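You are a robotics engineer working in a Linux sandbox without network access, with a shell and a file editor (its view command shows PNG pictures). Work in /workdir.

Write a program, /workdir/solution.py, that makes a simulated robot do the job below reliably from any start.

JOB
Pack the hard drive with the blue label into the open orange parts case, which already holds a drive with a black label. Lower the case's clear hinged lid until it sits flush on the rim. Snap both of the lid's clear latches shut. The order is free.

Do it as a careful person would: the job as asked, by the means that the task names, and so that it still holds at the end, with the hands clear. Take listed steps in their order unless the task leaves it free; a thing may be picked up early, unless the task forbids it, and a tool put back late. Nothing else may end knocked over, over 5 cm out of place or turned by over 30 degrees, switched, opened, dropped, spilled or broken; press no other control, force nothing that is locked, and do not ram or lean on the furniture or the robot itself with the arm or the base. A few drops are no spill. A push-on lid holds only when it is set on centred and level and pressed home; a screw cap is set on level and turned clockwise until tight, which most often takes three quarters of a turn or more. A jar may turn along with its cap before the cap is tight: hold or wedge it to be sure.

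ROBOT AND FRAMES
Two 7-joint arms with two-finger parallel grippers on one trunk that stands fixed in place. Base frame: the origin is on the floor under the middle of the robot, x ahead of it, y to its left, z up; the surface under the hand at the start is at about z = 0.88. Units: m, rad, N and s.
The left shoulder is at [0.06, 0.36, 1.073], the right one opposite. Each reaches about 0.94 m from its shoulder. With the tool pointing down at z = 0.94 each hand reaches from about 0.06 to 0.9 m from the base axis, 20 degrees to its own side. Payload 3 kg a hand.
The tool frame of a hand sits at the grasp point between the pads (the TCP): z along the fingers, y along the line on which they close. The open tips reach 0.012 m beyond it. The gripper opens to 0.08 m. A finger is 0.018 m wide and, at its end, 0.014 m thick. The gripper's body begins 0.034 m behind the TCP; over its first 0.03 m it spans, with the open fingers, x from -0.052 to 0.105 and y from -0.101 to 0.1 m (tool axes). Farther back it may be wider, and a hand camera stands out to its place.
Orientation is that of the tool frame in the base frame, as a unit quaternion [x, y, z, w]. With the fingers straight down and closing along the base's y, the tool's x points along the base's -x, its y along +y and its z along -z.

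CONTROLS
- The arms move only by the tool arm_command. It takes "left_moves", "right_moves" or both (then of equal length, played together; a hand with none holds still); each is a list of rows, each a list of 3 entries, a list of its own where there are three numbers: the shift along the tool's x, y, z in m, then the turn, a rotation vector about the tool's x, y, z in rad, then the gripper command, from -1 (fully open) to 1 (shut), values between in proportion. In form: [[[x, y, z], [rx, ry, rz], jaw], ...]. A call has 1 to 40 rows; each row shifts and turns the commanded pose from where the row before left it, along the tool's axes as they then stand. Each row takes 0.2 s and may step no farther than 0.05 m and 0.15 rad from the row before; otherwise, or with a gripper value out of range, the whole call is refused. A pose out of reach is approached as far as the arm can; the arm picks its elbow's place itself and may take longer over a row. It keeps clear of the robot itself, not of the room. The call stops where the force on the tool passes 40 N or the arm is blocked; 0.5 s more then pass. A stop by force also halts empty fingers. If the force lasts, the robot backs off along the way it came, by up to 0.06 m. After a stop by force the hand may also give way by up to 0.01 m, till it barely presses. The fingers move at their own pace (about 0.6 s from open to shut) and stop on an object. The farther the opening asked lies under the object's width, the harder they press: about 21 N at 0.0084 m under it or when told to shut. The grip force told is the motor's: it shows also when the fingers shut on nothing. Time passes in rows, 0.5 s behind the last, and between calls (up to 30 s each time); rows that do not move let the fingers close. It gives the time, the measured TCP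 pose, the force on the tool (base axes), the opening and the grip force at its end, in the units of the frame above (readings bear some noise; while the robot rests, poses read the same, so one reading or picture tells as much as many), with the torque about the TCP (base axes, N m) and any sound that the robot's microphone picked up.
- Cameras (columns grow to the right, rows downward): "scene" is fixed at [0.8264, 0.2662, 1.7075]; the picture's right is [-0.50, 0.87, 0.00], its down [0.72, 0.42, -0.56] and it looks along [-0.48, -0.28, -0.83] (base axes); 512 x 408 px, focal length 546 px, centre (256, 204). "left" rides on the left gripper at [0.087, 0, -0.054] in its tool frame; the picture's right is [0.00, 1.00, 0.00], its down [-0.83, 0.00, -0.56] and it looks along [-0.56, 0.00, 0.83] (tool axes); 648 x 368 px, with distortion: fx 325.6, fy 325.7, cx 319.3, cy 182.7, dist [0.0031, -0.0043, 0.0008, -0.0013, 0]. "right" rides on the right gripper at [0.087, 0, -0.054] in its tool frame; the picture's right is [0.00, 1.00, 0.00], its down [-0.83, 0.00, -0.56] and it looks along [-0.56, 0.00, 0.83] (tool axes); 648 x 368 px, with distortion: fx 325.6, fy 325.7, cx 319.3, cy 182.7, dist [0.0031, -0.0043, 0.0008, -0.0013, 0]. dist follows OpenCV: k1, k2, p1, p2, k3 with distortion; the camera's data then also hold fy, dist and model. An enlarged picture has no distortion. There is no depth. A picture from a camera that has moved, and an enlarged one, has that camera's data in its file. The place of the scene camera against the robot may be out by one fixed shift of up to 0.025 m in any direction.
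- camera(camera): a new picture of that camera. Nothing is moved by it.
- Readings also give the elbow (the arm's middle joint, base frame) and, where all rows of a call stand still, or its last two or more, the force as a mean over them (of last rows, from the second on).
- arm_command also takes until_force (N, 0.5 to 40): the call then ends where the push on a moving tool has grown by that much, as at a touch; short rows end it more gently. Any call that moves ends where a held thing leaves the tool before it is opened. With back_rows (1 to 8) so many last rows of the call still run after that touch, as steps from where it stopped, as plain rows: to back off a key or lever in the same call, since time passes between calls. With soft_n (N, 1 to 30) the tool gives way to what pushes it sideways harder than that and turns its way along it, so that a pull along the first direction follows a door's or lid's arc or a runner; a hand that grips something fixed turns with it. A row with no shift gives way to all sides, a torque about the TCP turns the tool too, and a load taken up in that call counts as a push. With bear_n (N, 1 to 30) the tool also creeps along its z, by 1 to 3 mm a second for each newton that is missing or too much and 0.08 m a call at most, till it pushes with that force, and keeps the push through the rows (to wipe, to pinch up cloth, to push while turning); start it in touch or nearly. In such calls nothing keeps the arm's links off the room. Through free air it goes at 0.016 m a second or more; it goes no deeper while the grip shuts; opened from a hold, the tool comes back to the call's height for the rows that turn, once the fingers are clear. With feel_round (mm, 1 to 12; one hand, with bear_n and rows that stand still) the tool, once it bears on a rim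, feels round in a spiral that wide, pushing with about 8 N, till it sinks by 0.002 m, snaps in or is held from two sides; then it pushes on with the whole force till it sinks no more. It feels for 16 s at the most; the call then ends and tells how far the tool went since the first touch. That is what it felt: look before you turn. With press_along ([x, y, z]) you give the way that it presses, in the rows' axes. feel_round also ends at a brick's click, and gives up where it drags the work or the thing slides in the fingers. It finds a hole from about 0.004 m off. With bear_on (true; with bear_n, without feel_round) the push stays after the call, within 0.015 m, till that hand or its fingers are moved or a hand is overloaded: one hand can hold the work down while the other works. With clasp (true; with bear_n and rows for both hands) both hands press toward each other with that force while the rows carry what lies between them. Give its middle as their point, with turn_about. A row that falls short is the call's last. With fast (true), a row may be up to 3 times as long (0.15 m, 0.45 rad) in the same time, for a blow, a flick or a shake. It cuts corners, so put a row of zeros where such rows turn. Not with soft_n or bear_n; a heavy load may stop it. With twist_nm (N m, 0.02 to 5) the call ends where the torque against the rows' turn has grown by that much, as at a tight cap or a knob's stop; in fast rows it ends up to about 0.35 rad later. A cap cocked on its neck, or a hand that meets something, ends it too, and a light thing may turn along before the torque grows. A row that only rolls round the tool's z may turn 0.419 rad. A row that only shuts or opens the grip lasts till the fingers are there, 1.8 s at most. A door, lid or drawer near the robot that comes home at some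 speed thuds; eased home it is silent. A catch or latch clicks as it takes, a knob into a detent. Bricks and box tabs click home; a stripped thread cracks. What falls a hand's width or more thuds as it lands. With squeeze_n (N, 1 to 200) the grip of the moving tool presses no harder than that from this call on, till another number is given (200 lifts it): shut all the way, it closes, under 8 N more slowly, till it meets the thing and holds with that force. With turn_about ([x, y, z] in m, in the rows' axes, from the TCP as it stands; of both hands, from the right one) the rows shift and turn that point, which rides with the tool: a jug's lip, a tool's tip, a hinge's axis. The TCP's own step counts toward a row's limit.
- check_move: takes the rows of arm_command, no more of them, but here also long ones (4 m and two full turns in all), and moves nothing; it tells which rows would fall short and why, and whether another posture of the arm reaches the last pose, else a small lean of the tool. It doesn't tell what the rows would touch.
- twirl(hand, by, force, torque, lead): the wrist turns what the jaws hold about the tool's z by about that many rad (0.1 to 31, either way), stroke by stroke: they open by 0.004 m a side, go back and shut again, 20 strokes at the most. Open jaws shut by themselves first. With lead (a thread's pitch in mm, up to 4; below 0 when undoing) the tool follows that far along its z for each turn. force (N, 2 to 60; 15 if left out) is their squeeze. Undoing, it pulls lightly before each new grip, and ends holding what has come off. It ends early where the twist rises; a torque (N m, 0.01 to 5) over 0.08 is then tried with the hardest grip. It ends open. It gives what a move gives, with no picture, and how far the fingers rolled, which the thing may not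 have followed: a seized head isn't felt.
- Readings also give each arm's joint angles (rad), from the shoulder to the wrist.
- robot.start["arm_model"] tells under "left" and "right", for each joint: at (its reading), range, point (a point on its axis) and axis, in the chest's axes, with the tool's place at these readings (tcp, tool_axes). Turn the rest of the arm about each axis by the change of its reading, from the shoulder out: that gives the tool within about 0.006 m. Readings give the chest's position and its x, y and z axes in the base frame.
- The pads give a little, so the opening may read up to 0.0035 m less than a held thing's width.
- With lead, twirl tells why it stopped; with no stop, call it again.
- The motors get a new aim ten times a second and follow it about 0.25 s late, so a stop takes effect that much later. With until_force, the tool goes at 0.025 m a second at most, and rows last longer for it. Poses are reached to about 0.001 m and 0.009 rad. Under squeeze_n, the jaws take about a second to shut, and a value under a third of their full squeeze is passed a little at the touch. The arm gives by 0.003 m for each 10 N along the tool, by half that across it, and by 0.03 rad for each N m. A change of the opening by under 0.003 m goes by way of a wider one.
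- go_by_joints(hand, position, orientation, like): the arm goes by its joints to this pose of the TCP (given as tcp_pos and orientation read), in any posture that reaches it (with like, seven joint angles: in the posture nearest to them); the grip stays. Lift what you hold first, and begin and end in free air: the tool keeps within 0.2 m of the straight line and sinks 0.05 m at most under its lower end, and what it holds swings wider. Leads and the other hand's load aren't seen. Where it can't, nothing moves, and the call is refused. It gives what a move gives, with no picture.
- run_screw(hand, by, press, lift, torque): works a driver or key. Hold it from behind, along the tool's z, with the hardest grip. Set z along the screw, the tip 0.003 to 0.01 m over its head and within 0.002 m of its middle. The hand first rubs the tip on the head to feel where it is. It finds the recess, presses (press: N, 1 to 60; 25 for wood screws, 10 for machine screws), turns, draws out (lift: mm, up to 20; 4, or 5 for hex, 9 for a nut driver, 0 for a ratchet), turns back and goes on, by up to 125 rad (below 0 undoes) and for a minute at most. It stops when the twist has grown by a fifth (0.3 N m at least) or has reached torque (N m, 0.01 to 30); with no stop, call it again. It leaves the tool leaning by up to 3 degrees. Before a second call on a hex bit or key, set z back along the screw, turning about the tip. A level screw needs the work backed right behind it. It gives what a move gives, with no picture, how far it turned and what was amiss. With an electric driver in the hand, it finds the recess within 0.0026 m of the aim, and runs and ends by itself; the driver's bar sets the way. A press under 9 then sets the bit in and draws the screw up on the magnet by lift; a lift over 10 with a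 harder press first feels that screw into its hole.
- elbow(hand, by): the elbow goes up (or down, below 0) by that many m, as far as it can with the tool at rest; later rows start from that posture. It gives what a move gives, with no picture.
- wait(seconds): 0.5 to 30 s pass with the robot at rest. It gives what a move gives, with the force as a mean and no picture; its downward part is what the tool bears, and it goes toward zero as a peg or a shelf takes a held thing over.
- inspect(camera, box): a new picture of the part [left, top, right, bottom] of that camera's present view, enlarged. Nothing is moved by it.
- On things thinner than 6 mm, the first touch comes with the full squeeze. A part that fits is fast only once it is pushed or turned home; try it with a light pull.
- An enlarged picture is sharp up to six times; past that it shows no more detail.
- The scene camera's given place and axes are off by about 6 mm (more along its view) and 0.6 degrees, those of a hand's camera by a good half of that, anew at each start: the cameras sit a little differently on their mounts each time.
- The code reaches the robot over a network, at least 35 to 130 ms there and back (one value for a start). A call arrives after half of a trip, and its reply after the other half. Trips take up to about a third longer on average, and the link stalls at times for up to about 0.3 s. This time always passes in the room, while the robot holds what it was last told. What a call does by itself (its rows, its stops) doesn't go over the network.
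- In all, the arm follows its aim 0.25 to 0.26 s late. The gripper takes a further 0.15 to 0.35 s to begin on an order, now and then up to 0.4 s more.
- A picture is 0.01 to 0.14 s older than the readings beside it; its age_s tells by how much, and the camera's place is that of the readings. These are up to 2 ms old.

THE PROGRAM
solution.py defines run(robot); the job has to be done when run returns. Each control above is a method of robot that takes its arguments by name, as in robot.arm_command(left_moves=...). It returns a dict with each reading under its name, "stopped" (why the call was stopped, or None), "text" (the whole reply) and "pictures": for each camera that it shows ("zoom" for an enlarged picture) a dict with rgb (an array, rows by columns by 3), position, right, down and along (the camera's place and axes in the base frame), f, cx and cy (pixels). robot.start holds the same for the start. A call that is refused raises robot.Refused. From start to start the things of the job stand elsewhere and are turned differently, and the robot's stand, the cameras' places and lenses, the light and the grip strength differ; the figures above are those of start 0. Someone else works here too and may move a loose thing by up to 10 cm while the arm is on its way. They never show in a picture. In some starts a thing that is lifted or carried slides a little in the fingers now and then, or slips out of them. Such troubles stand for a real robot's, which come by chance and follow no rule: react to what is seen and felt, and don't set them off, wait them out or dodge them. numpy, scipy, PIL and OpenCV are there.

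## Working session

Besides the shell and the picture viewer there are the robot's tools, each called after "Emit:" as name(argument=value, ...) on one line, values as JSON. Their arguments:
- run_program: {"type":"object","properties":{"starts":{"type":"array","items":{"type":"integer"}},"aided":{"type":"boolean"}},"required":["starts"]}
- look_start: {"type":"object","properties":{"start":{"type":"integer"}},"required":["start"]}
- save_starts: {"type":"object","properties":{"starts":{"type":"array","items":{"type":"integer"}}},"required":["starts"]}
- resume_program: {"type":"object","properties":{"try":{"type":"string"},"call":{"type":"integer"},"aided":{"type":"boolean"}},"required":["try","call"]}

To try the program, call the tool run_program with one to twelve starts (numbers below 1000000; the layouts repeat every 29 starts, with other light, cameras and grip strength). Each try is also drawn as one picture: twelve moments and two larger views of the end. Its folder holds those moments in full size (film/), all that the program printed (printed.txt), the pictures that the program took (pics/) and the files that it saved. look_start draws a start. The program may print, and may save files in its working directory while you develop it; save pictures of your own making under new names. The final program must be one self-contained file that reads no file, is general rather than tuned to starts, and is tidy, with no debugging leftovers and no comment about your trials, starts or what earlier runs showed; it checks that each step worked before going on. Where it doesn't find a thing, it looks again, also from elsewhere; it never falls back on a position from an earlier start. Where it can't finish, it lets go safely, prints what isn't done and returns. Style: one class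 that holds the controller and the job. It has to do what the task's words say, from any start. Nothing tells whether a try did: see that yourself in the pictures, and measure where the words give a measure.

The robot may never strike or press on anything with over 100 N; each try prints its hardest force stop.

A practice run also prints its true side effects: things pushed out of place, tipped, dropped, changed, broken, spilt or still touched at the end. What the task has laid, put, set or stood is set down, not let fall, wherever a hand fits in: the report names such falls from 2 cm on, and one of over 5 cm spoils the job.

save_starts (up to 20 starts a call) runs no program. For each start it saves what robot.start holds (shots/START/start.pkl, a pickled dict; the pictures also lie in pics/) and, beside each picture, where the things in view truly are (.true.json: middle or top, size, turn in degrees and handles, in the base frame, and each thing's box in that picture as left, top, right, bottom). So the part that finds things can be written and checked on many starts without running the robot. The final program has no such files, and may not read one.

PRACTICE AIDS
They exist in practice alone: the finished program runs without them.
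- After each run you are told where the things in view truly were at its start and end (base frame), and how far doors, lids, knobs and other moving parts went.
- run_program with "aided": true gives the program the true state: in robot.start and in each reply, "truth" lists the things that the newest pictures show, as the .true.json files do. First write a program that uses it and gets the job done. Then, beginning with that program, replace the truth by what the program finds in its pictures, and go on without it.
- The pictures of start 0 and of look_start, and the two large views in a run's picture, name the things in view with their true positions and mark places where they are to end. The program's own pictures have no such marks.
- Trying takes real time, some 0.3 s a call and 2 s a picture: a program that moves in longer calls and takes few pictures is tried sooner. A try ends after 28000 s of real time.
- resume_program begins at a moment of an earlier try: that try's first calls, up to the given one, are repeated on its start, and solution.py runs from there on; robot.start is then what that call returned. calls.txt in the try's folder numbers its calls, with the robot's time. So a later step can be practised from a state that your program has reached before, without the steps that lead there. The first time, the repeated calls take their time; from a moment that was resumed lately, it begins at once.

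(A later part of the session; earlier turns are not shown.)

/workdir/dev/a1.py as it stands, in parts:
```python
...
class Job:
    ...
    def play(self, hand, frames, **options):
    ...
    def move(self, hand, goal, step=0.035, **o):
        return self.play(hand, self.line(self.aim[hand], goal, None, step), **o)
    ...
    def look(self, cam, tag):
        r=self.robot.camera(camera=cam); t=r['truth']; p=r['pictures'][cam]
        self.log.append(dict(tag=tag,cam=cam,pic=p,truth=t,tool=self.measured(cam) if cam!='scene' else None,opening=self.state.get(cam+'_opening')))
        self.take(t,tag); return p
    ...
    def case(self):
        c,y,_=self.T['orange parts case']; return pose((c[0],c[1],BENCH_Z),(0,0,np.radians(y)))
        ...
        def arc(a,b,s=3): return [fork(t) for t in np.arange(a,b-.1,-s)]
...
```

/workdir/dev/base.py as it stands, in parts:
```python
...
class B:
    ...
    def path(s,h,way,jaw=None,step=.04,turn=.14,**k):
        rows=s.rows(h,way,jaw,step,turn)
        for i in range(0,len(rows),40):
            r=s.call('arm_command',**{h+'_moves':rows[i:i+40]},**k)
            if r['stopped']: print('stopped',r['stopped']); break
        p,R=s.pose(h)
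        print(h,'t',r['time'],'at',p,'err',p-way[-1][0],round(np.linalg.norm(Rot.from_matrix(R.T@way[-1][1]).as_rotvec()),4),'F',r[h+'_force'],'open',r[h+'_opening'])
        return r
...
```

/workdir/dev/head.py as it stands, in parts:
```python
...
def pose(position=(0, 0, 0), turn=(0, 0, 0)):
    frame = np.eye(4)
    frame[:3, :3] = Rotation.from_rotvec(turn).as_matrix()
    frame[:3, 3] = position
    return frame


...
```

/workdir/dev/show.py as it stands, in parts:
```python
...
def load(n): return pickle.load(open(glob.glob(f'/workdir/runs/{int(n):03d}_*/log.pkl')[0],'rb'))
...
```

Emit:
resume_program(try="013_start0", call=55, aided=true)

```text
start 0: the program ran to its end; ended at 125 s after 56 calls; force stops 0; side effects: none; picture: runs/015_start0/film.png
truly, at the start (base frame, m): hard drive middle [0.442, -0.004, 0.885], turned 4.0 degrees; orange parts case top [0.586, 0.138, 0.883], turned -84.0 degrees; parts case lid middle [0.647, 0.144, 0.988], turned to 92.0 degrees (shut 0.0, open 92.0); left case latch middle [0.642, 0.204, 1.064], turned to 80.0 degrees (shut 0.0, open 80.0); right case latch middle [0.655, 0.083, 1.064], turned to 80.0 degrees (shut 0.0, open 80.0); hard drive middle [0.582, 0.174, 0.889], turned -84.0 degrees; parts case middle [0.584, 0.138, 0.903], turned -84.0 degrees; precision screwdriver middle [0.53, 0.521, 0.891], turned -93.0 degrees; board fragment middle [0.7, 0.25, 0.884], turned -90.0 degrees; precision screwdriver middle [0.531, 0.547, 0.891], turned -93.0 degrees; disk eraser switch middle [0.807, 0.206, 0.974], turned to -22.0 degrees (shut -22.0, open 22.0); screwdriver tray middle [0.532, 0.559, 0.9], turned -93.0 degrees; precision screwdriver middle [0.533, 0.573, 0.891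], turned -93.0 degrees; monitor socket middle [0.77, 0.285, 0.886], turned -23.0 degrees; plastic offcut middle [0.627, 0.601, 0.922], turned -145.0 degrees; board fragment middle [0.667, 0.557, 0.896], turned 131.0 degrees
truly, at the end (base frame, m): parts case lid middle [0.591, 0.138, 0.932], turned to -0.0 degrees (shut 0.0, open 92.0); left case latch middle [0.524, 0.193, 0.917], turned to -0.0 degrees (shut 0.0, open 80.0); right case latch middle [0.534, 0.071, 0.917], turned to -0.0 degrees (shut 0.0, open 80.0); parts case middle [0.588, 0.138, 0.903], turned -85.0 degrees; flex offcut middle [0.689, 0.03, 0.888], turned 44.0 degrees; steel bracket middle [0.745, 0.039, 0.884], turned 111.0 degrees; board fragment middle [0.7, 0.25, 0.884], turned -90.0 degrees; lithium cell middle [0.685, -0.18, 0.889], turned -90.0 degrees; disk eraser drawer middle [0.861, 0.14, 0.909], slid to 0.0 (shut 0.0, open 0.125); test button middle [0.801, -0.116, 0.909], slid to -0.0 (shut 0.0, open 0.003); lithium cell middle [0.719, -0.18, 0.889], turned -90.0 degrees; lithium cell middle [0.753, -0.18, 0.889], turned -90.0 degrees; cell tester middle [0.87, -0.07, 0.912], turned -90.0 degrees; disk eraser middle [0.93, 0.14, 0.945], turned -90.0 degrees
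truly, parts that move: parts case lid turns from 0 (shut) to 92 (open) degrees: 92 at the start, -0 to 92 on the way, -0 at the end; left case latch turns from 0 (shut) to 80 (open) degrees: 80 at the start, -0 to 80 on the way, -0 at the end; right case latch turns from 0 (shut) to 80 (open) degrees: 80 at the start, -0 to 80 on the way, -0 at the end; disk eraser switch turns from -22 (shut) to 22 (open) degrees: -22 at the start, -22 to -22 on the way, -22 at the end; erase button slides from 0 (shut) to 3 (open) mm: -0 at the start, -0 to -0 on the way, -0 at the end; disk eraser drawer slides from 0 (shut) to 125 (open) mm: 0 at the start, 0 to 0 on the way, 0 at the end; test button slides from 0 (shut) to 3 (open) mm: -0 at the start, -0 to -0 on the way, -0 at the end; cell tester spring contact slides from 0 (shut) to 11 (open) mm: -0 at the start, -0 to -0 on the way, -0 at the end
  T lid44 parts case lid 92.0 -> 43.5
  T lid38 parts case lid 43.5 -> 35.2
  T lid34 parts case lid 35.2 -> 28.4
  T lid30 orange parts case ([0.586, 0.138, 0.883], -84.0, None) -> ([0.587, 0.138, 0.883], -84.0, None)
  T lid30 parts case lid 28.4 -> 25.9
  off [ 0.0017 -0.0006 -0.0009] [-0.0054 -0.0009 -0.0006]
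  T lid24 parts case lid 25.9 -> 22.6
  T lid18 orange parts case ([0.587, 0.138, 0.883], -84.0, None) -> ([0.588, 0.138, 0.883], -84.0, None)
  T lid18 parts case lid 22.6 -> 17.8
  T lid12 orange parts case ([0.588, 0.138, 0.883], -84.0, None) -> ([0.588, 0.138, 0.883], -85.0, None)
  T lid12 parts case lid 17.8 -> 11.2
  T lid6 orange parts case ([0.588, 0.138, 0.883], -85.0, None) -> ([0.589, 0.139, 0.883], -85.0, None)
  T lid6 parts case lid 11.2 -> 4.9
  T lid2 parts case lid 4.9 -> 1.1
  heard thud
  T out0 parts case lid 1.1 -> -0.0
lid top 0.05489999999999995
  heard click
  T latch orange parts case ([0.589, 0.139, 0.883], -85.0, None) -> ([0.59, 0.138, 0.883], -85.0, None)
  T latch left case latch 80.0 -> -0.0
  off [ 0.0005  0.0002 -0.0022] [ 0.0055 -0.0011 -0.0028]
  heard click
  T latch orange parts case ([0.59, 0.138, 0.883], -85.0, None) -> ([0.591, 0.138, 0.883], -85.0, None)
  T latch right case latch 79.8 -> -0.0
  off [ 0.0005 -0.001  -0.0021] [ 0.0058 -0.0072 -0.0012]
  off [ 0.0007 -0.001  -0.0021] [ 0.0059 -0.0042 -0.0019]
end 124.9 {'hard drive': ([0.589, 0.159, 0.898], 5.0, 0), 'orange parts case': ([0.591, 0.138, 0.883], -85.0, None), 'parts case lid': -0.0, 'left case latch': -0.0, 'right case latch': -0.0, 'black': ([0.588, 0.174, 0.889], -85.0, 0)}
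```

```bash
cd /workdir; ls; ls dev runs; cat dev/head.py
```

```text
dev
pics
runs
shots
solution.py
start0
tab.py
dev:
a1.py
base.py
e1.py
e2.py
e3.py
e4.py
e5.py
e6.py
e7.py
head.py
lay.py
meas.py
mont.py
show.py
world.py

runs:
003_start0
004_start0
005_start0
006_start0
007_start0
008_start0
009_start27
010_start0
011_start0
012_start0
013_start0
014_start0
015_start0
import numpy as np
import cv2
from scipy.spatial.transform import Rotation

UP = np.array([0.0, 0.0, 1.0])
DOWNWARD = np.diag([-1.0, 1.0, -1.0])
BENCH_Z = 0.88
DRIVE = np.array([0.100, 0.070, 0.0095])
RIM_Z = 0.045
HINGE = np.array([0.0, 0.0585, 0.050])
LID_REACH = 0.117
LATCH_X = 0.061
LATCH_PIVOT = np.array([0.0, -0.0605, 0.052])
STACK_Z = 0.0135
CAMERA = np.array([0.087, 0.0, -0.054])
TIP = 0.012


def pose(position=(0, 0, 0), turn=(0, 0, 0)):
    frame = np.eye(4)
    frame[:3, :3] = Rotation.from_rotvec(turn).as_matrix()
    frame[:3, 3] = position
    return frame


def tool_pose(position, yaw, pitch=0.0, roll=0.0):
    frame = pose(position, (0, 0, yaw)) @ pose(turn=(0, -pitch, 0)) @ pose(turn=(roll, 0, 0))
    frame[:3, :3] = frame[:3, :3] @ DOWNWARD
    return frame


def raised(frame, by):
    return pose(UP * by) @ frame


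def at_height(frame, z):
    return raised(frame, z - frame[2, 3])


def place(frame, points):
    return np.asarray(points) @ frame[:3, :3].T + frame[:3, 3]


def turn_of(frame):
    return Rotation.from_matrix(frame[:3, :3]).as_rotvec()


def wrap(angle):
    return (angle + np.pi) % (2 * np.pi) - np.pi


def split_yaw(frame):
    turn = Rotation.from_matrix(frame[:3, :3] @ DOWNWARD)
    _, _, z, w = turn.as_quat()
    yaw = wrap(2 * np.arctan2(z, w))
    return yaw, (Rotation.from_rotvec(-yaw * UP) * turn).as_rotvec()


def between(start, goal, shares, turn=None):
    (yaw0, lean0), (yaw1, lean1) = split_yaw(start), split_yaw(goal)
    turn = wrap(yaw1 - yaw0) if turn is None else turn
    frames = []
    for t in shares:
        frame = pose(start[:3, 3] * (1 - t) + goal[:3, 3] * t, (yaw0 + t * turn) * UP)
        frame = frame @ pose(turn=lean0 * (1 - t) + lean1 * t)
        frame[:3, :3] = frame[:3, :3] @ DOWNWARD
        frames.append(frame)
    return frames


def block(low, high, pitch=0.012):
    axes = [np.linspace(a, b, int(np.ceil((b - a) / pitch)) + 1) for a, b in zip(low, high)]
    grid = np.stack(np.meshgrid(*axes), -1).reshape(-1, 3)
    return grid[(np.isclose(grid, low) | np.isclose(grid, high)).any(1)]


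HAND_POINTS = np.vstack([
    block((-0.02, -0.101, -0.045), (0.02, 0.101, -0.032)),
    block((-0.032, -0.104, -0.107), (0.032, 0.104, -0.06), 0.02),
    block((-0.052, -0.018, -0.08), (-0.025, 0.018, -0.043)),
    block((0.03, -0.014, -0.09), (0.107, 0.014, -0.046)),
    block((-0.046, -0.06, -0.25), (0.07, 0.06, -0.107), 0.025),
    block((-0.01, 0.04, -0.032), (0.01, 0.064, -0.015)),
    block((-0.01, -0.064, -0.032), (0.01, -0.04, -0.015)),
    block((-0.009, 0.04, -0.015), (0.009, 0.054, TIP)),
    block((-0.009, -0.054, -0.015), (0.009, -0.04, TIP))])
DRIVE_POINTS = block(-DRIVE * (0.5, 0.5, 0), DRIVE * (0.5, 0.5, 1))
CASE_BOXES = np.array([[(-0.105, -0.062, 0.0), (0.105, 0.062, 0.047)],
                       [(-0.105, 0.055, 0.0), (0.105, 0.072, 0.168)],
                       [(-0.082, 0.055, 0.0), (0.082, 0.068, 0.194)]])


def clearance(case, points):
    local = place(np.linalg.inv(case), points)[:, None]
    gap = np.maximum(CASE_BOXES[:, 0] - local, local - CASE_BOXES[:, 1])
    return np.linalg.norm(np.maximum(gap, 0), axis=2).min()
```

```bash
cd /workdir; cat dev/a1.py; cat dev/show.py dev/world.py dev/mont.py; nproc; free -g; python3 -c "import cv2,scipy,numpy,sys;print(cv2.__version__,scipy.__version__,numpy.__version__,sys.version)"
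```

```text
import pickle
np.set_printoptions(precision=4, suppress=True, linewidth=160)
class Job:
    def __init__(self, robot):
        self.robot = robot; self.state = robot.start
        self.aim = {h: self.measured(h) for h in ('left','right')}
        self.jaw = {'left': -1.0, 'right': -1.0}
        self.model = robot.start['arm_model']; self.heard=[]; self.log=[]; self.T={}
    def measured(self, hand):
        return pose(self.state[hand+'_tcp_pos'], Rotation.from_quat(self.state[hand+'_orientation']).as_rotvec())
    def rows(self, hand, frames):
        rows, last = [], self.aim[hand]
        for f in frames:
            step = np.linalg.inv(last) @ f
            rows.append([step[:3,3].tolist(), turn_of(step).tolist(), self.jaw[hand]]); last = f
        return rows
    def play(self, hand, frames, **options):
        for i in range(0, len(frames), 40):
            part = frames[i:i+40]
            self.state = self.robot.arm_command(**{hand+'_moves': self.rows(hand, part)}, **options)
            self.aim[hand] = part[-1]
            if self.state.get('heard'): self.heard.append(self.state['heard']); print('  heard', self.state['heard'])
            x=[l for l in self.state['text'].split('\n') if not l.startswith(('time','left_','right_','chest','left joints','right joints','heard','stops so'))]
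            if x and 'until_force' not in options: print('  X',self.state['time'],x)
            if self.state['stopped']:
                self.aim[hand] = self.measured(hand); return False
        e=np.linalg.inv(self.aim[hand])@self.measured(hand)
        if np.linalg.norm(e[:3,3])>.002 or np.linalg.norm(turn_of(e))>.015: print('  off',e[:3,3],turn_of(e))
        return True
    def line(self, start, goal, turn=None, step=0.035):
        turn = wrap(split_yaw(goal)[0]-split_yaw(start)[0]) if turn is None else turn
        swing = abs(turn)+np.linalg.norm(split_yaw(goal)[1]-split_yaw(start)[1])
        n = int(max(np.linalg.norm(goal[:3,3]-start[:3,3])/step, swing/0.14))+1
        return between(start, goal, np.arange(1,n+1)/n, turn)
    def move(self, hand, goal, step=0.035, **o):
        return self.play(hand, self.line(self.aim[hand], goal, None, step), **o)
    def wrist_angle(self, hand, frame):
        m=self.model[hand]; sh=np.array(m['point'][0]); w=frame[:3,3]-.2*frame[:3,2]
        return np.sign(m['axis'][6][2])*(split_yaw(frame)[0]-np.arctan2(w[1]-sh[1],w[0]-sh[0]))
    def unwound(self, hand, frame):
        mid=np.mean(self.model[hand]['range'][6]); return mid+wrap(self.wrist_angle(hand,frame)-mid)
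    def turn_to(self, hand, start, goal, q0=None):
        s=np.sign(self.model[hand]['axis'][6][2])
        q=self.state[hand+'_joint angles'][6] if q0 is None else q0
        q=q+wrap(self.wrist_angle(hand,start)-q)
        t=wrap(split_yaw(goal)[0]-split_yaw(start)[0])
        return t+2*np.pi*round((s*(self.unwound(hand,goal)-q)-t)/(2*np.pi))
    def route(self, hand, goal):
        a=self.aim[hand]; safe=BENCH_Z+.24
        a1=at_height(a,max(a[2,3],safe)); g1=at_height(goal,max(goal[2,3],safe))
        return (self.line(a,a1) if a1[2,3]>a[2,3] else [])+self.line(a1,g1,self.turn_to(hand,a1,g1),.045)+(self.line(g1,goal) if g1[2,3]>goal[2,3] else [])
    def fly(self, hand, goal): return self.play(hand,self.route(hand,goal))
    def reach(self, hand, frames):
        k=len(frames)//38+1; f=frames[::-1][::k][::-1]
        t=self.robot.check_move(**{hand+'_moves': self.rows(hand,f)})['text']
        if 'short' in t: print('  ',t[:110])
        return 'short' not in t
    def grip(self, hand, opening):
        self.jaw[hand]=float(np.clip(1-opening/.04,-1,1)); self.play(hand,[self.aim[hand]])
    def park(self, hand):
        a=self.aim[hand]; low=at_height(a,BENCH_Z+.24); s=1 if hand=='left' else -1
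        g=tool_pose((.24,s*.56,BENCH_Z+.24),0)
        self.play(hand,self.line(a,low)+self.line(low,g,self.turn_to(hand,low,g),.045))
    def look(self, cam, tag):
        r=self.robot.camera(camera=cam); t=r['truth']; p=r['pictures'][cam]
        self.log.append(dict(tag=tag,cam=cam,pic=p,truth=t,tool=self.measured(cam) if cam!='scene' else None,opening=self.state.get(cam+'_opening')))
        self.take(t,tag); return p
    def take(self,t,tag):
        for x in t:
            n=x['name']
            if n=='hard drive':
                c=self.T.get('case'); 
                if abs(x['centre'][2]-.889)<.0007 and x['tilt']==0: n='black'
                elif x['centre'][0]>.8 and x['centre'][1]>.1: continue
            if n in('hard drive','black','orange parts case','parts case lid','left case latch','right case latch'):
                v=x.get('now') if 'now' in x else (x.get('centre',x.get('top')),x['yaw'],x.get('tilt'))
                if n in self.T and self.T[n]!=v and n!='black' and not(n=='hard drive' and self.T['parts case lid']<90) and not('latch' in n and abs(self.T[n]-v)<1): print('  T',tag,n,self.T[n],'->',v)
                self.T[n]=v
    def case(self):
        c,y,_=self.T['orange parts case']; return pose((c[0],c[1],BENCH_Z),(0,0,np.radians(y)))
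    def drive(self):
        c,y,_=self.T['hard drive']; return pose((c[0],c[1],BENCH_Z),(0,0,np.radians(y)))
    def view(self, eye, yaw, tilt=0., roll=0.):
        f=tool_pose(eye,yaw,-np.radians(34)+tilt); f=pose(eye)@pose(turn=roll*np.array([np.cos(yaw),np.sin(yaw),0]))@pose(-np.array(eye))@f
        return f@pose(-CAMERA)
    def facing(self, hand, p):
        sh=self.model[hand]['point'][0]; return np.arctan2(p[1]-sh[1],p[0]-sh[0])
    def calib(self, hand, c):
        az=self.facing(hand,c); s=np.sign(self.model[hand]['axis'][6][2])
        for k,(dy,tilt,roll,back) in enumerate([(0,.08,0,0),(s*1.1,.15,.3,0),(-s*1.2,.15,-.3,0),(-s*.6,.55,0,.13)]):
            yaw=az+dy; eye=np.array([c[0]-back*np.cos(yaw),c[1]-back*np.sin(yaw),BENCH_Z+.36-back*.2])
            self.fly(hand,self.view(eye,yaw,tilt,roll)); self.look(hand,'cal%d'%k)
    def carry(self, hand, case, grasp, held, goal, turn):
        n=int(max(np.linalg.norm((goal-grasp)[:2,3])/.025,abs(turn)/.12))+4
        pts=np.vstack([HAND_POINTS,place(held,DRIVE_POINTS)])
        flat=between(grasp,at_height(goal,grasp[2,3]),np.linspace(0,1,n),turn); hs=[]
        for f in flat:
            for h in np.arange(.03,.25,.01):
                if clearance(case,place(raised(f,h),pts))>.012: break
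            hs.append(h)
        hs=np.array(hs); pad=np.pad(hs,1,mode='edge'); hs=np.maximum.reduce([pad[:-2],pad[1:-1],pad[2:]])
        hs=np.array([(hs-.03*abs(np.arange(n)-i)).max() for i in range(n)])
        way=[raised(f,h) for f,h in zip(flat,hs)]
        return self.line(grasp,way[0],step=.015)+way[1:],hs.max()
    def run(self):
        if self.state['time']>1:
            self.look('left','r'); return self.lid('left')
        self.take(self.robot.start['truth'],'start')
        c=self.case()[:3,3]; d=self.drive()[:3,3]
        far=lambda h:max(np.linalg.norm((p-self.model[h]['point'][0])[:2]) for p in(c,d))
        hand=min(('left','right'),key=far); other={'left':'right','right':'left'}
        print('hand',hand,self.T)
        self.park(other[hand]); self.look('scene','scene')
        eye=np.array([.48,0,BENCH_Z+.48]); self.fly(hand,self.view(eye,0,.1)); self.look(hand,'survey')
        self.calib(hand,self.case()[:3,3])
        lean=np.radians(12)
        for attempt in range(3):
            case=self.case(); drive=self.drive(); opts=[]
            goal=case@tool_pose((-.022,0,STACK_Z+.0146),np.pi/2,lean)
            for flip in(0,np.pi):
                g=drive@tool_pose((0,0,.0146),flip,lean); held=np.linalg.inv(g)@drive
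                turn=self.turn_to(hand,g,goal,self.unwound(hand,g))
                cl=clearance(case,place(g,HAND_POINTS)); q=self.unwound(hand,g)
                way,top=self.carry(hand,case,g,held,goal,turn)
                ok=self.reach(hand,self.route(hand,g)+way+[goal])
                opts.append((-ok*10-min(cl,.03)*100+abs(turn)*.1+top+max(0,abs(q+.785)-2.4)*3,flip,turn,cl,top,ok))
            print('opts',np.array(opts)); _,flip,turn,cl,top,ok=min(opts)
            g=drive@tool_pose((0,0,.0146),flip,lean)
            self.jaw[hand]=-1.
            self.fly(hand,raised(g,.24)); self.look(hand,'drive_high')
            g=self.drive()@tool_pose((0,0,.0146),flip,lean)
            self.move(hand,raised(g,.09)@pose((-.02,0,0))); self.look(hand,'drive_mid')
            g=self.drive()@tool_pose((0,0,.0146),flip,lean)
            self.move(hand,raised(g,.025)); self.look(hand,'drive_low')
            g=self.drive()@tool_pose((0,0,.0146),flip,lean); held=np.linalg.inv(g)@self.drive()
            self.move(hand,raised(g,.025))
            if not self.move(hand,g,until_force=5): print('early touch',self.measured(hand)[2,3])
            self.grip(hand,0); print('grip',self.state['time'],self.state[hand+'_opening'],self.state[hand+'_grip_force'])
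            self.look(hand,'gripped')
            case=self.case(); goal=case@tool_pose((-.022,0,STACK_Z+.0146),np.pi/2,lean)
            way,top=self.carry(hand,case,g,held,goal,self.turn_to(hand,g,goal))
            ok=self.play(hand,way[:3]); self.look(hand,'lifted')
            ok=ok and self.play(hand,way[3:]); self.look(hand,'over')
            print('over',self.state['time'],self.state[hand+'_opening'],self.state[hand+'_joint angles'])
            if not ok or self.state[hand+'_opening']<.06:
                self.grip(hand,.08); self.fly(hand,at_height(self.aim[hand],BENCH_Z+.25)); self.look(hand,'lost'); self.look('scene','lost'); continue
            case=self.case(); dc,dy,dt=self.T['hard drive']; m=self.measured(hand)
            off=np.linalg.inv(m)@[*dc,1]; print('in hand',off[:3],dt)
            goal=case@tool_pose((-.022,0,STACK_Z+.0146),np.pi/2,lean)
            goal=goal@pose((held@[0,0,.005,1]-off)[:3]*[1,0,1])
            self.move(hand,raised(goal,.045)); self.look(hand,'over2')
            self.move(hand,raised(goal,-.004),until_force=4); print('down',self.measured(hand)[2,3]-goal[2,3],self.state[hand+'_force'])
            self.grip(hand,.078); self.move(hand,raised(self.aim[hand],.05),step=.02)
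            self.move(hand,at_height(self.aim[hand],BENCH_Z+.24)); self.grip(hand,.08); self.look(hand,'placed')
            break
        case=self.case(); c=place(case,(0,-.12,0))
        far=lambda h:np.linalg.norm((c-self.model[h]['point'][0])[:2])-(.12 if h==hand else 0)
        h2=min(('left','right'),key=far)
        if h2!=hand:
            self.park(hand); hand=h2; self.calib(hand,self.case()[:3,3])
        self.lid(hand)
    def lid(self, hand):
        case=self.case(); al=np.radians(30)
        side=min((0,1),key=lambda k:abs(self.unwound(hand,case@tool_pose((0,0,0),k*np.pi))+.785))
        def ori(p,a): return case@pose(p,(a,0,0))@tool_pose((0,0,0),side*np.pi)
        w=.040
        sh=np.array(self.model[hand]['point'][0]); lx=min((-LATCH_X,LATCH_X),key=lambda x:np.linalg.norm((place(case,(x,0,0))-sh)[:2]))
        def fork(t):
            th=np.radians(t); a=np.radians(np.interp(t,[10,30,70,92],[35,15,15,0]))
            e=np.array([0,-np.cos(th),np.sin(th)]); n=np.array([0,np.sin(th),np.cos(th)])
            Y=np.array([0,np.cos(a),np.sin(a)]); Z=np.array([0,np.sin(a),-np.cos(a)])
            push=HINGE+[lx,0,0]+.107*e+.004*n-Y*w/2-Z*TIP
            bear=HINGE+[lx,0,0]+.143*e-.004*n+Y*w/2-Z*(TIP-.012)
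            k=np.interp(t,[22,32],[1,0])
            return ori(push*(1-k)+bear*k,a)
        s0=pose(case[:3,1]*.008)@fork(92)
        self.fly(hand,raised(s0,.08)); self.look(hand,'lid_above')
        self.move(hand,raised(s0,.05)); self.grip(hand,w)
        self.move(hand,s0,step=.01); self.look(hand,'lid_in')
        def arc(a,b,s=3): return [fork(t) for t in np.arange(a,b-.1,-s)]
        self.play(hand,arc(92,44)); self.look(hand,'lid44')
        for a,b,st in [(42,38,2),(36,34,2),(32,30,2),(28,24,2),(22,18,2),(16,12,2),(10,6,2),(5,2,1)]:
            self.play(hand,arc(a,b,st)); self.look(hand,'lid%d'%b)
        for k in range(4):
            self.move(hand,pose(-case[:3,1]*.003)@self.aim[hand],step=.001); self.look(hand,'out%d'%k)
        self.move(hand,raised(self.aim[hand],.05)); self.look(hand,'lid_out'); self.grip(hand,0)
        self.move(hand,ori((0,-.048,.052+.02+TIP),0)); self.move(hand,ori((0,-.048,.045+TIP),0),until_force=5); print('lid top',self.measured(hand)[2,3]-TIP-BENCH_Z)
        self.move(hand,ori((0,-.048,.052+.02+TIP),0))
        self.grip(hand,.08)
        top=case@self.view(np.array([0,-.03,.26]),side*np.pi,.1); self.move(hand,top); self.look(hand,'closed'); self.grip(hand,0)
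        al=np.radians(25); Y=np.array([0,np.cos(al),np.sin(al)]); Z=np.array([0,np.sin(al),-np.cos(al)])
        for x in(-LATCH_X,LATCH_X):
            case=self.case()
            def corner(v,z): return ori(LATCH_PIVOT+[x,v,z]-Y*.014-Z*TIP,al)
            self.move(hand,corner(-.012,.03))
            way=[corner(-.012,.008)]+[corner(-.012,z) for z in np.arange(.004,-.0161,-.004)]+[corner(v,-.019) for v in np.arange(-.010,.0001,.002)]
            self.play(hand,way); self.look(hand,'latch')
            self.move(hand,corner(-.012,-.019)); self.move(hand,corner(-.02,.03))
        self.grip(hand,.08); self.move(hand,top); self.look(hand,'end')
        print('end',self.state['time'],self.T)
def run(robot):
    j=Job(robot)
    try: j.run()
    finally: pickle.dump(j.log,open('log.pkl','wb'))
import pickle,sys,glob
from PIL import Image,ImageDraw
def load(n): return pickle.load(open(glob.glob(f'/workdir/runs/{int(n):03d}_*/log.pkl')[0],'rb'))
def grid(items,cols=3,scale=1,out='/workdir/pics/v.png'):
    ims=[]
    for tag,a in items:
        i=Image.fromarray(a); i=i.resize((int(i.width*scale),int(i.height*scale)),Image.LANCZOS); ImageDraw.Draw(i).text((4,4),tag,fill=(255,255,0)); ims.append(i)
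    w=max(i.width for i in ims); h=max(i.height for i in ims)
    m=Image.new('RGB',(w*cols,h*((len(ims)+cols-1)//cols)))
    for k,i in enumerate(ims): m.paste(i,(w*(k%cols),h*(k//cols)))
    m.save(out)
if __name__=='__main__':
    L=load(sys.argv[1]); tags=sys.argv[4:]
    grid([(f"{k} {e['tag']}",e['pic']['rgb']) for k,e in enumerate(L) if e['tag'] in tags or str(k) in tags],int(sys.argv[2]),float(sys.argv[3]))
import json,numpy as np
def things(s):
    th=[]
    for c in ['scene','right','left']:
        for t in json.load(open(f'/workdir/shots/{s}/pics/000_{c}.true.json'))['things']:
            t.pop('box',None)
            if t not in th: th.append(t)
    return th
def truth(s):
    th=things(s)
    lid=[t for t in th if t['name']=='parts case lid'][0]
    l=[t for t in th if t['name']=='left case latch'][0]['pivot']; r=[t for t in th if t['name']=='right case latch'][0]['pivot']
    top=[t for t in th if t['name']=='orange parts case']
    u=np.array(r)-l; yaw=np.arctan2(u[1],u[0]); v=np.array([-np.sin(yaw),np.cos(yaw),0])
    c=np.array(lid['pivot'])-v*.0585
    d=[t for t in th if t['name']=='hard drive' and t['foot_top_z'][0]<.882][0]
    return np.array([c[0],c[1],yaw]),np.array([*d['centre'][:2],np.radians(d['yaw'])])
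if __name__=='__main__':
  import collections
  N=collections.Counter()
  for s in range(29):
    c,d=truth(s); th=things(s)
    o=[t for t in th if 'size' in t and 'centre' in t and t['name'] not in('parts case','hard drive')]
    for t in o: N[(t['name'],tuple(t['size']))]+=1
    def near(p): 
        q=sorted((round(float(np.hypot(t['centre'][0]-p[0],t['centre'][1]-p[1])),2),t['name'][:12]) for t in o)
        return q[:2]
    e=[(t['pivot'][:2],t['axis']) for t in th if t['name']=='disk eraser switch']
    print(s,np.round(c[:2],2),round(np.degrees(c[2])),'d',d[:2],'dist %.2f'%np.hypot(*(c-d)[:2]),near(c),near(d),e[0][0] if e else '')
  print(N)
import sys
from PIL import Image
def mont(files,out,cols=2,scale=1.0):
    ims=[Image.open(f).convert('RGB') for f in files]
    ims=[i.resize((int(i.width*scale),int(i.height*scale)),Image.LANCZOS) for i in ims]
    w=max(i.width for i in ims); h=max(i.height for i in ims)
    rows=(len(ims)+cols-1)//cols
    m=Image.new('RGB',(w*cols,h*rows))
    for k,i in enumerate(ims): m.paste(i,(w*(k%cols),h*(k//cols)))
    m.save(out)
if __name__=='__main__':
    mont(sys.argv[3:],'/workdir/pics/v.png',int(sys.argv[1]),float(sys.argv[2]))
2
               total        used        free      shared  buff/cache   available
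Mem:               3           0           3           0           0           3
Swap:              0           0           0
4.12.0 1.16.1 2.3.5 3.13.15 (main, Aug  5 2026, 12:25:43) [GCC 15.3.0]
```

```bash
cd /workdir; python3 -c "
import sys; sys.path.insert(0,'dev')
from show import *
L=load(13); print([e['tag'] for e in L]); print(L[1]['pic'].keys()); 
for t in L[2]['truth']: print(t)
"; python3 dev/show.py 13 3 0.9 scene survey cal0 cal1 cal2 cal3 drive_high drive_mid drive_low gripped over over2 placed closed end
```

```text
['scene', 'survey', 'cal0', 'cal1', 'cal2', 'cal3', 'drive_high', 'drive_mid', 'drive_low', 'gripped', 'lifted', 'over', 'lost', 'lost', 'drive_high', 'drive_mid', 'drive_low', 'gripped', 'lifted', 'over', 'over2', 'placed', 'lid_above', 'lid_in', 'lid44', 'lid32', 'lid20', 'lid8', 'lid_a', 'lid_b', 'lid_c', 'closed', 'latch', 'latch', 'end']
dict_keys(['position', 'right', 'down', 'along', 'f', 'cx', 'cy', 'fy', 'dist', 'model', 'age_s', 'rgb'])
{'name': 'hard drive', 'centre': [0.442, -0.004, 0.885], 'size': [0.1, 0.07, 0.01], 'yaw': 4.0, 'tilt': 0, 'foot_top_z': [0.88, 0.889]}
{'name': 'orange parts case', 'top': [0.586, 0.138, 0.883], 'size': [0.176, 0.092], 'yaw': -84.0}
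{'name': 'parts case lid', 'centre': [0.647, 0.144, 0.988], 'handles': [[0.65, 0.145, 1.046]], 'moves': 'turns', 'axis': [-0.1, 0.99, 0.0], 'pivot': [0.644, 0.144, 0.93], 'now': 92.0, 'shut_open': [0.0, 92.0]}
{'name': 'left case latch', 'centre': [0.642, 0.204, 1.064], 'handles': [[0.642, 0.204, 1.073]], 'moves': 'turns', 'axis': [-0.1, 0.99, 0.0], 'pivot': [0.644, 0.204, 1.049], 'now': 80.0, 'shut_open': [0.0, 80.0]}
{'name': 'right case latch', 'centre': [0.655, 0.083, 1.064], 'handles': [[0.654, 0.083, 1.073]], 'moves': 'turns', 'axis': [-0.1, 0.99, 0.0], 'pivot': [0.656, 0.083, 1.049], 'now': 80.0, 'shut_open': [0.0, 80.0]}
{'name': 'erase button', 'centre': [0.811, 0.076, 0.977], 'handles': [[0.808, 0.076, 0.977]], 'moves': 'slides', 'axis': [1.0, 0.0, 0.0], 'now': -0.0, 'shut_open': [0.0, 0.003]}
{'name': 'parts case', 'centre': [0.584, 0.138, 0.903], 'size': [0.2, 0.117, 0.047], 'yaw': -84.0, 'tilt': 0, 'foot_top_z': [0.88, 0.927]}
{'name': 'disk eraser switch', 'centre': [0.807, 0.206, 0.974], 'handles': [[0.802, 0.206, 0.972]], 'moves': 'turns', 'axis': [0.0, 1.0, 0.0], 'pivot': [0.814, 0.206, 0.977], 'now': -22.0, 'shut_open': [-22.0, 22.0]}
{'name': 'hard drive', 'centre': [0.582, 0.174, 0.889], 'size': [0.1, 0.07, 0.01], 'yaw': -84.0, 'tilt': 0, 'foot_top_z': [0.884, 0.893]}
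{'name': 'flex offcut', 'centre': [0.689, 0.03, 0.888], 'size': [0.034, 0.011, 0.016], 'yaw': 44.0, 'tilt': 0, 'foot_top_z': [0.88, 0.896]}
{'name': 'steel bracket', 'centre': [0.745, 0.039, 0.884], 'size': [0.023, 0.009, 0.007], 'yaw': 111.0, 'tilt': 0, 'foot_top_z': [0.88, 0.887]}
{'name': 'board fragment', 'centre': [0.7, 0.25, 0.884], 'size': [0.036, 0.019, 0.009], 'yaw': -90.0, 'tilt': 0, 'foot_top_z': [0.88, 0.889]}
{'name': 'disk eraser drawer', 'centre': [0.861, 0.14, 0.909], 'handles': [[0.784, 0.14, 0.926]], 'moves': 'slides', 'axis': [-1.0, 0.0, 0.0], 'now': 0.0, 'shut_open': [0.0, 0.125]}
{'name': 'monitor socket', 'centre': [0.77, 0.285, 0.886], 'size': [0.031, 0.013, 0.012], 'yaw': -23.0, 'tilt': 0, 'foot_top_z': [0.88, 0.892]}
{'name': 'cell tester spring contact', 'centre': [0.88, -0.037, 0.944], 'handles': [[0.88, -0.037, 0.953]], 'moves': 'slides', 'axis': [0.0, 1.0, 0.0], 'now': -0.0, 'shut_open': [0.0, 0.011]}
{'name': 'disk eraser', 'centre': [0.93, 0.14, 0.945], 'size': [0.18, 0.23, 0.13], 'yaw': -90.0, 'tilt': 0, 'foot_top_z': [0.88, 1.01]}
```

View /workdir/pics/v.png

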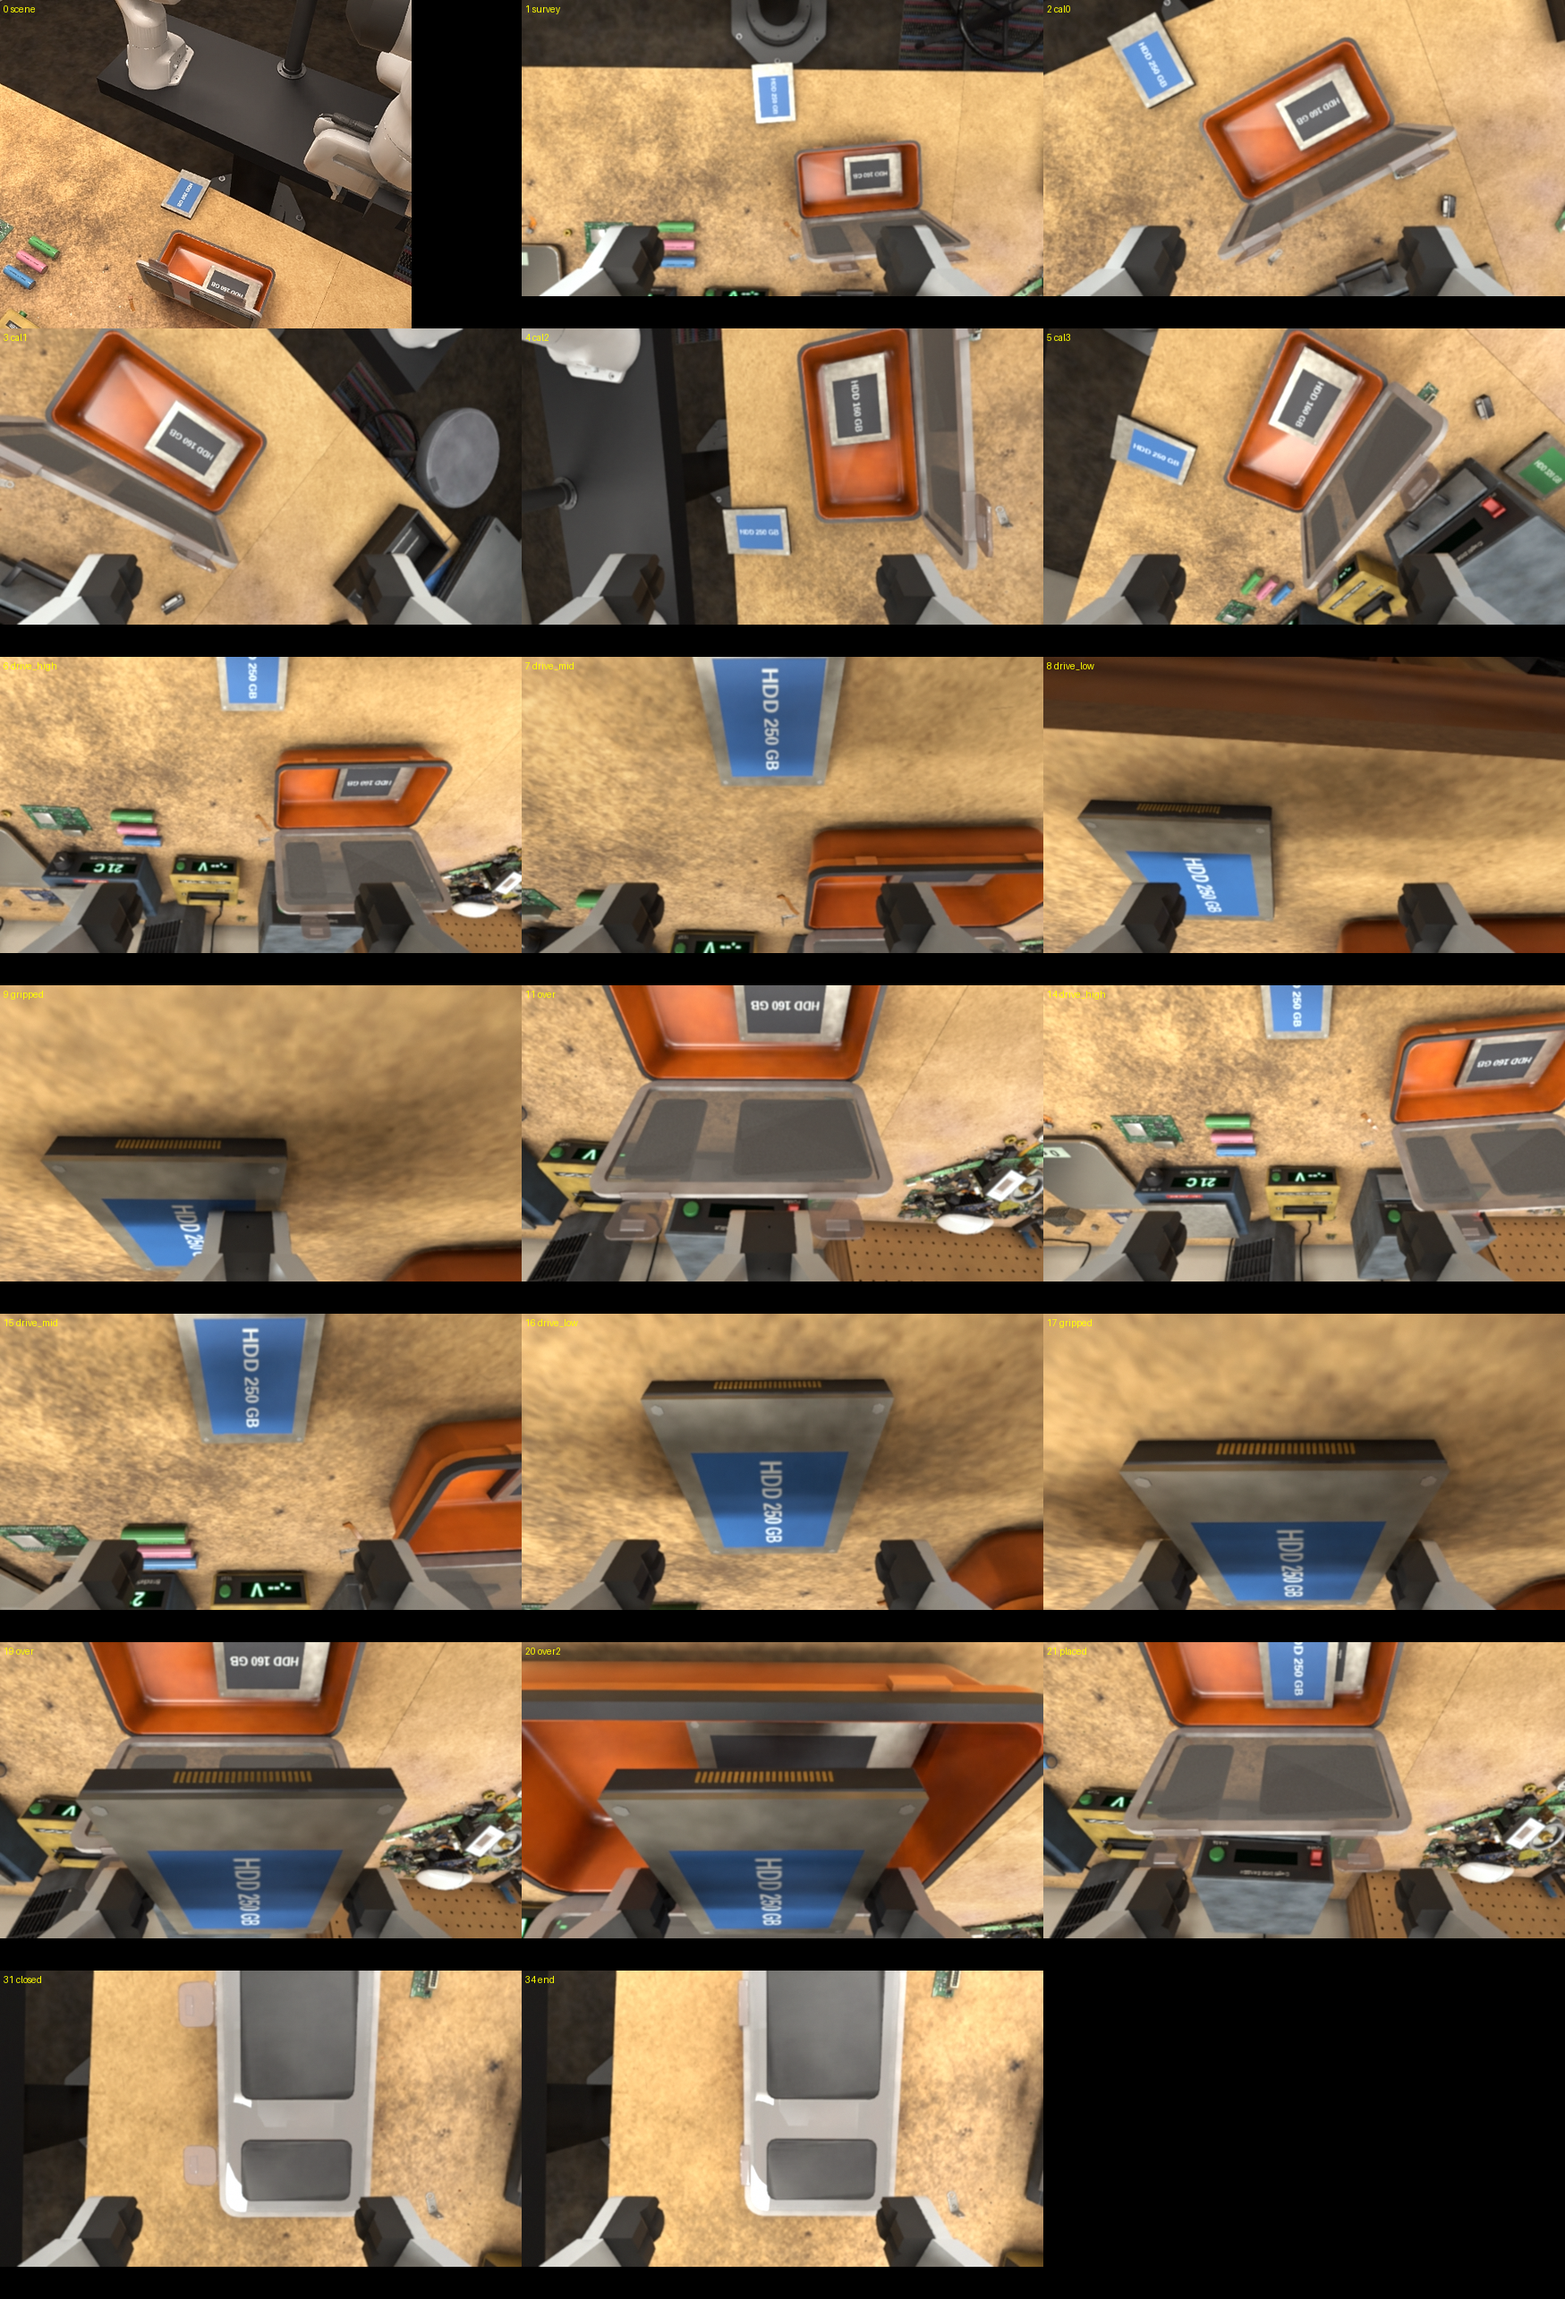

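```bash
cd /workdir; python3 - <<'E'
import re
s=open('dev/a1.py').read()
s=s.replace("""        for a,b,st in [(42,38,2),(36,34,2),(32,30,2),(28,24,2),(22,18,2),(16,12,2),(10,6,2),(5,2,1)]:
            self.play(hand,arc(a,b,st)); self.look(hand,'lid%d'%b)
        for k in range(4):
            self.move(hand,pose(-case[:3,1]*.003)@self.aim[hand],step=.001); self.look(hand,'out%d'%k)
""","""        for a,b,st in [(42,6,2),(5,3,.5),(2.5,1.5,.25),(1.25,0,.25),(-.25,-1.5,.25),(-1.75,-3,.25)]:
            self.play(hand,arc(a,b,st)); self.look(hand,'lid%d'%b); print(b,self.state[hand+'_force'],list(self.state['pictures']))
        self.move(hand,pose(-case[:3,1]*.010)@self.aim[hand],step=.002); self.look(hand,'out')
""")
open('dev/a1.py','w').write(s)
E
cat dev/head.py dev/a1.py > solution.py
```

```text
(no output)
```

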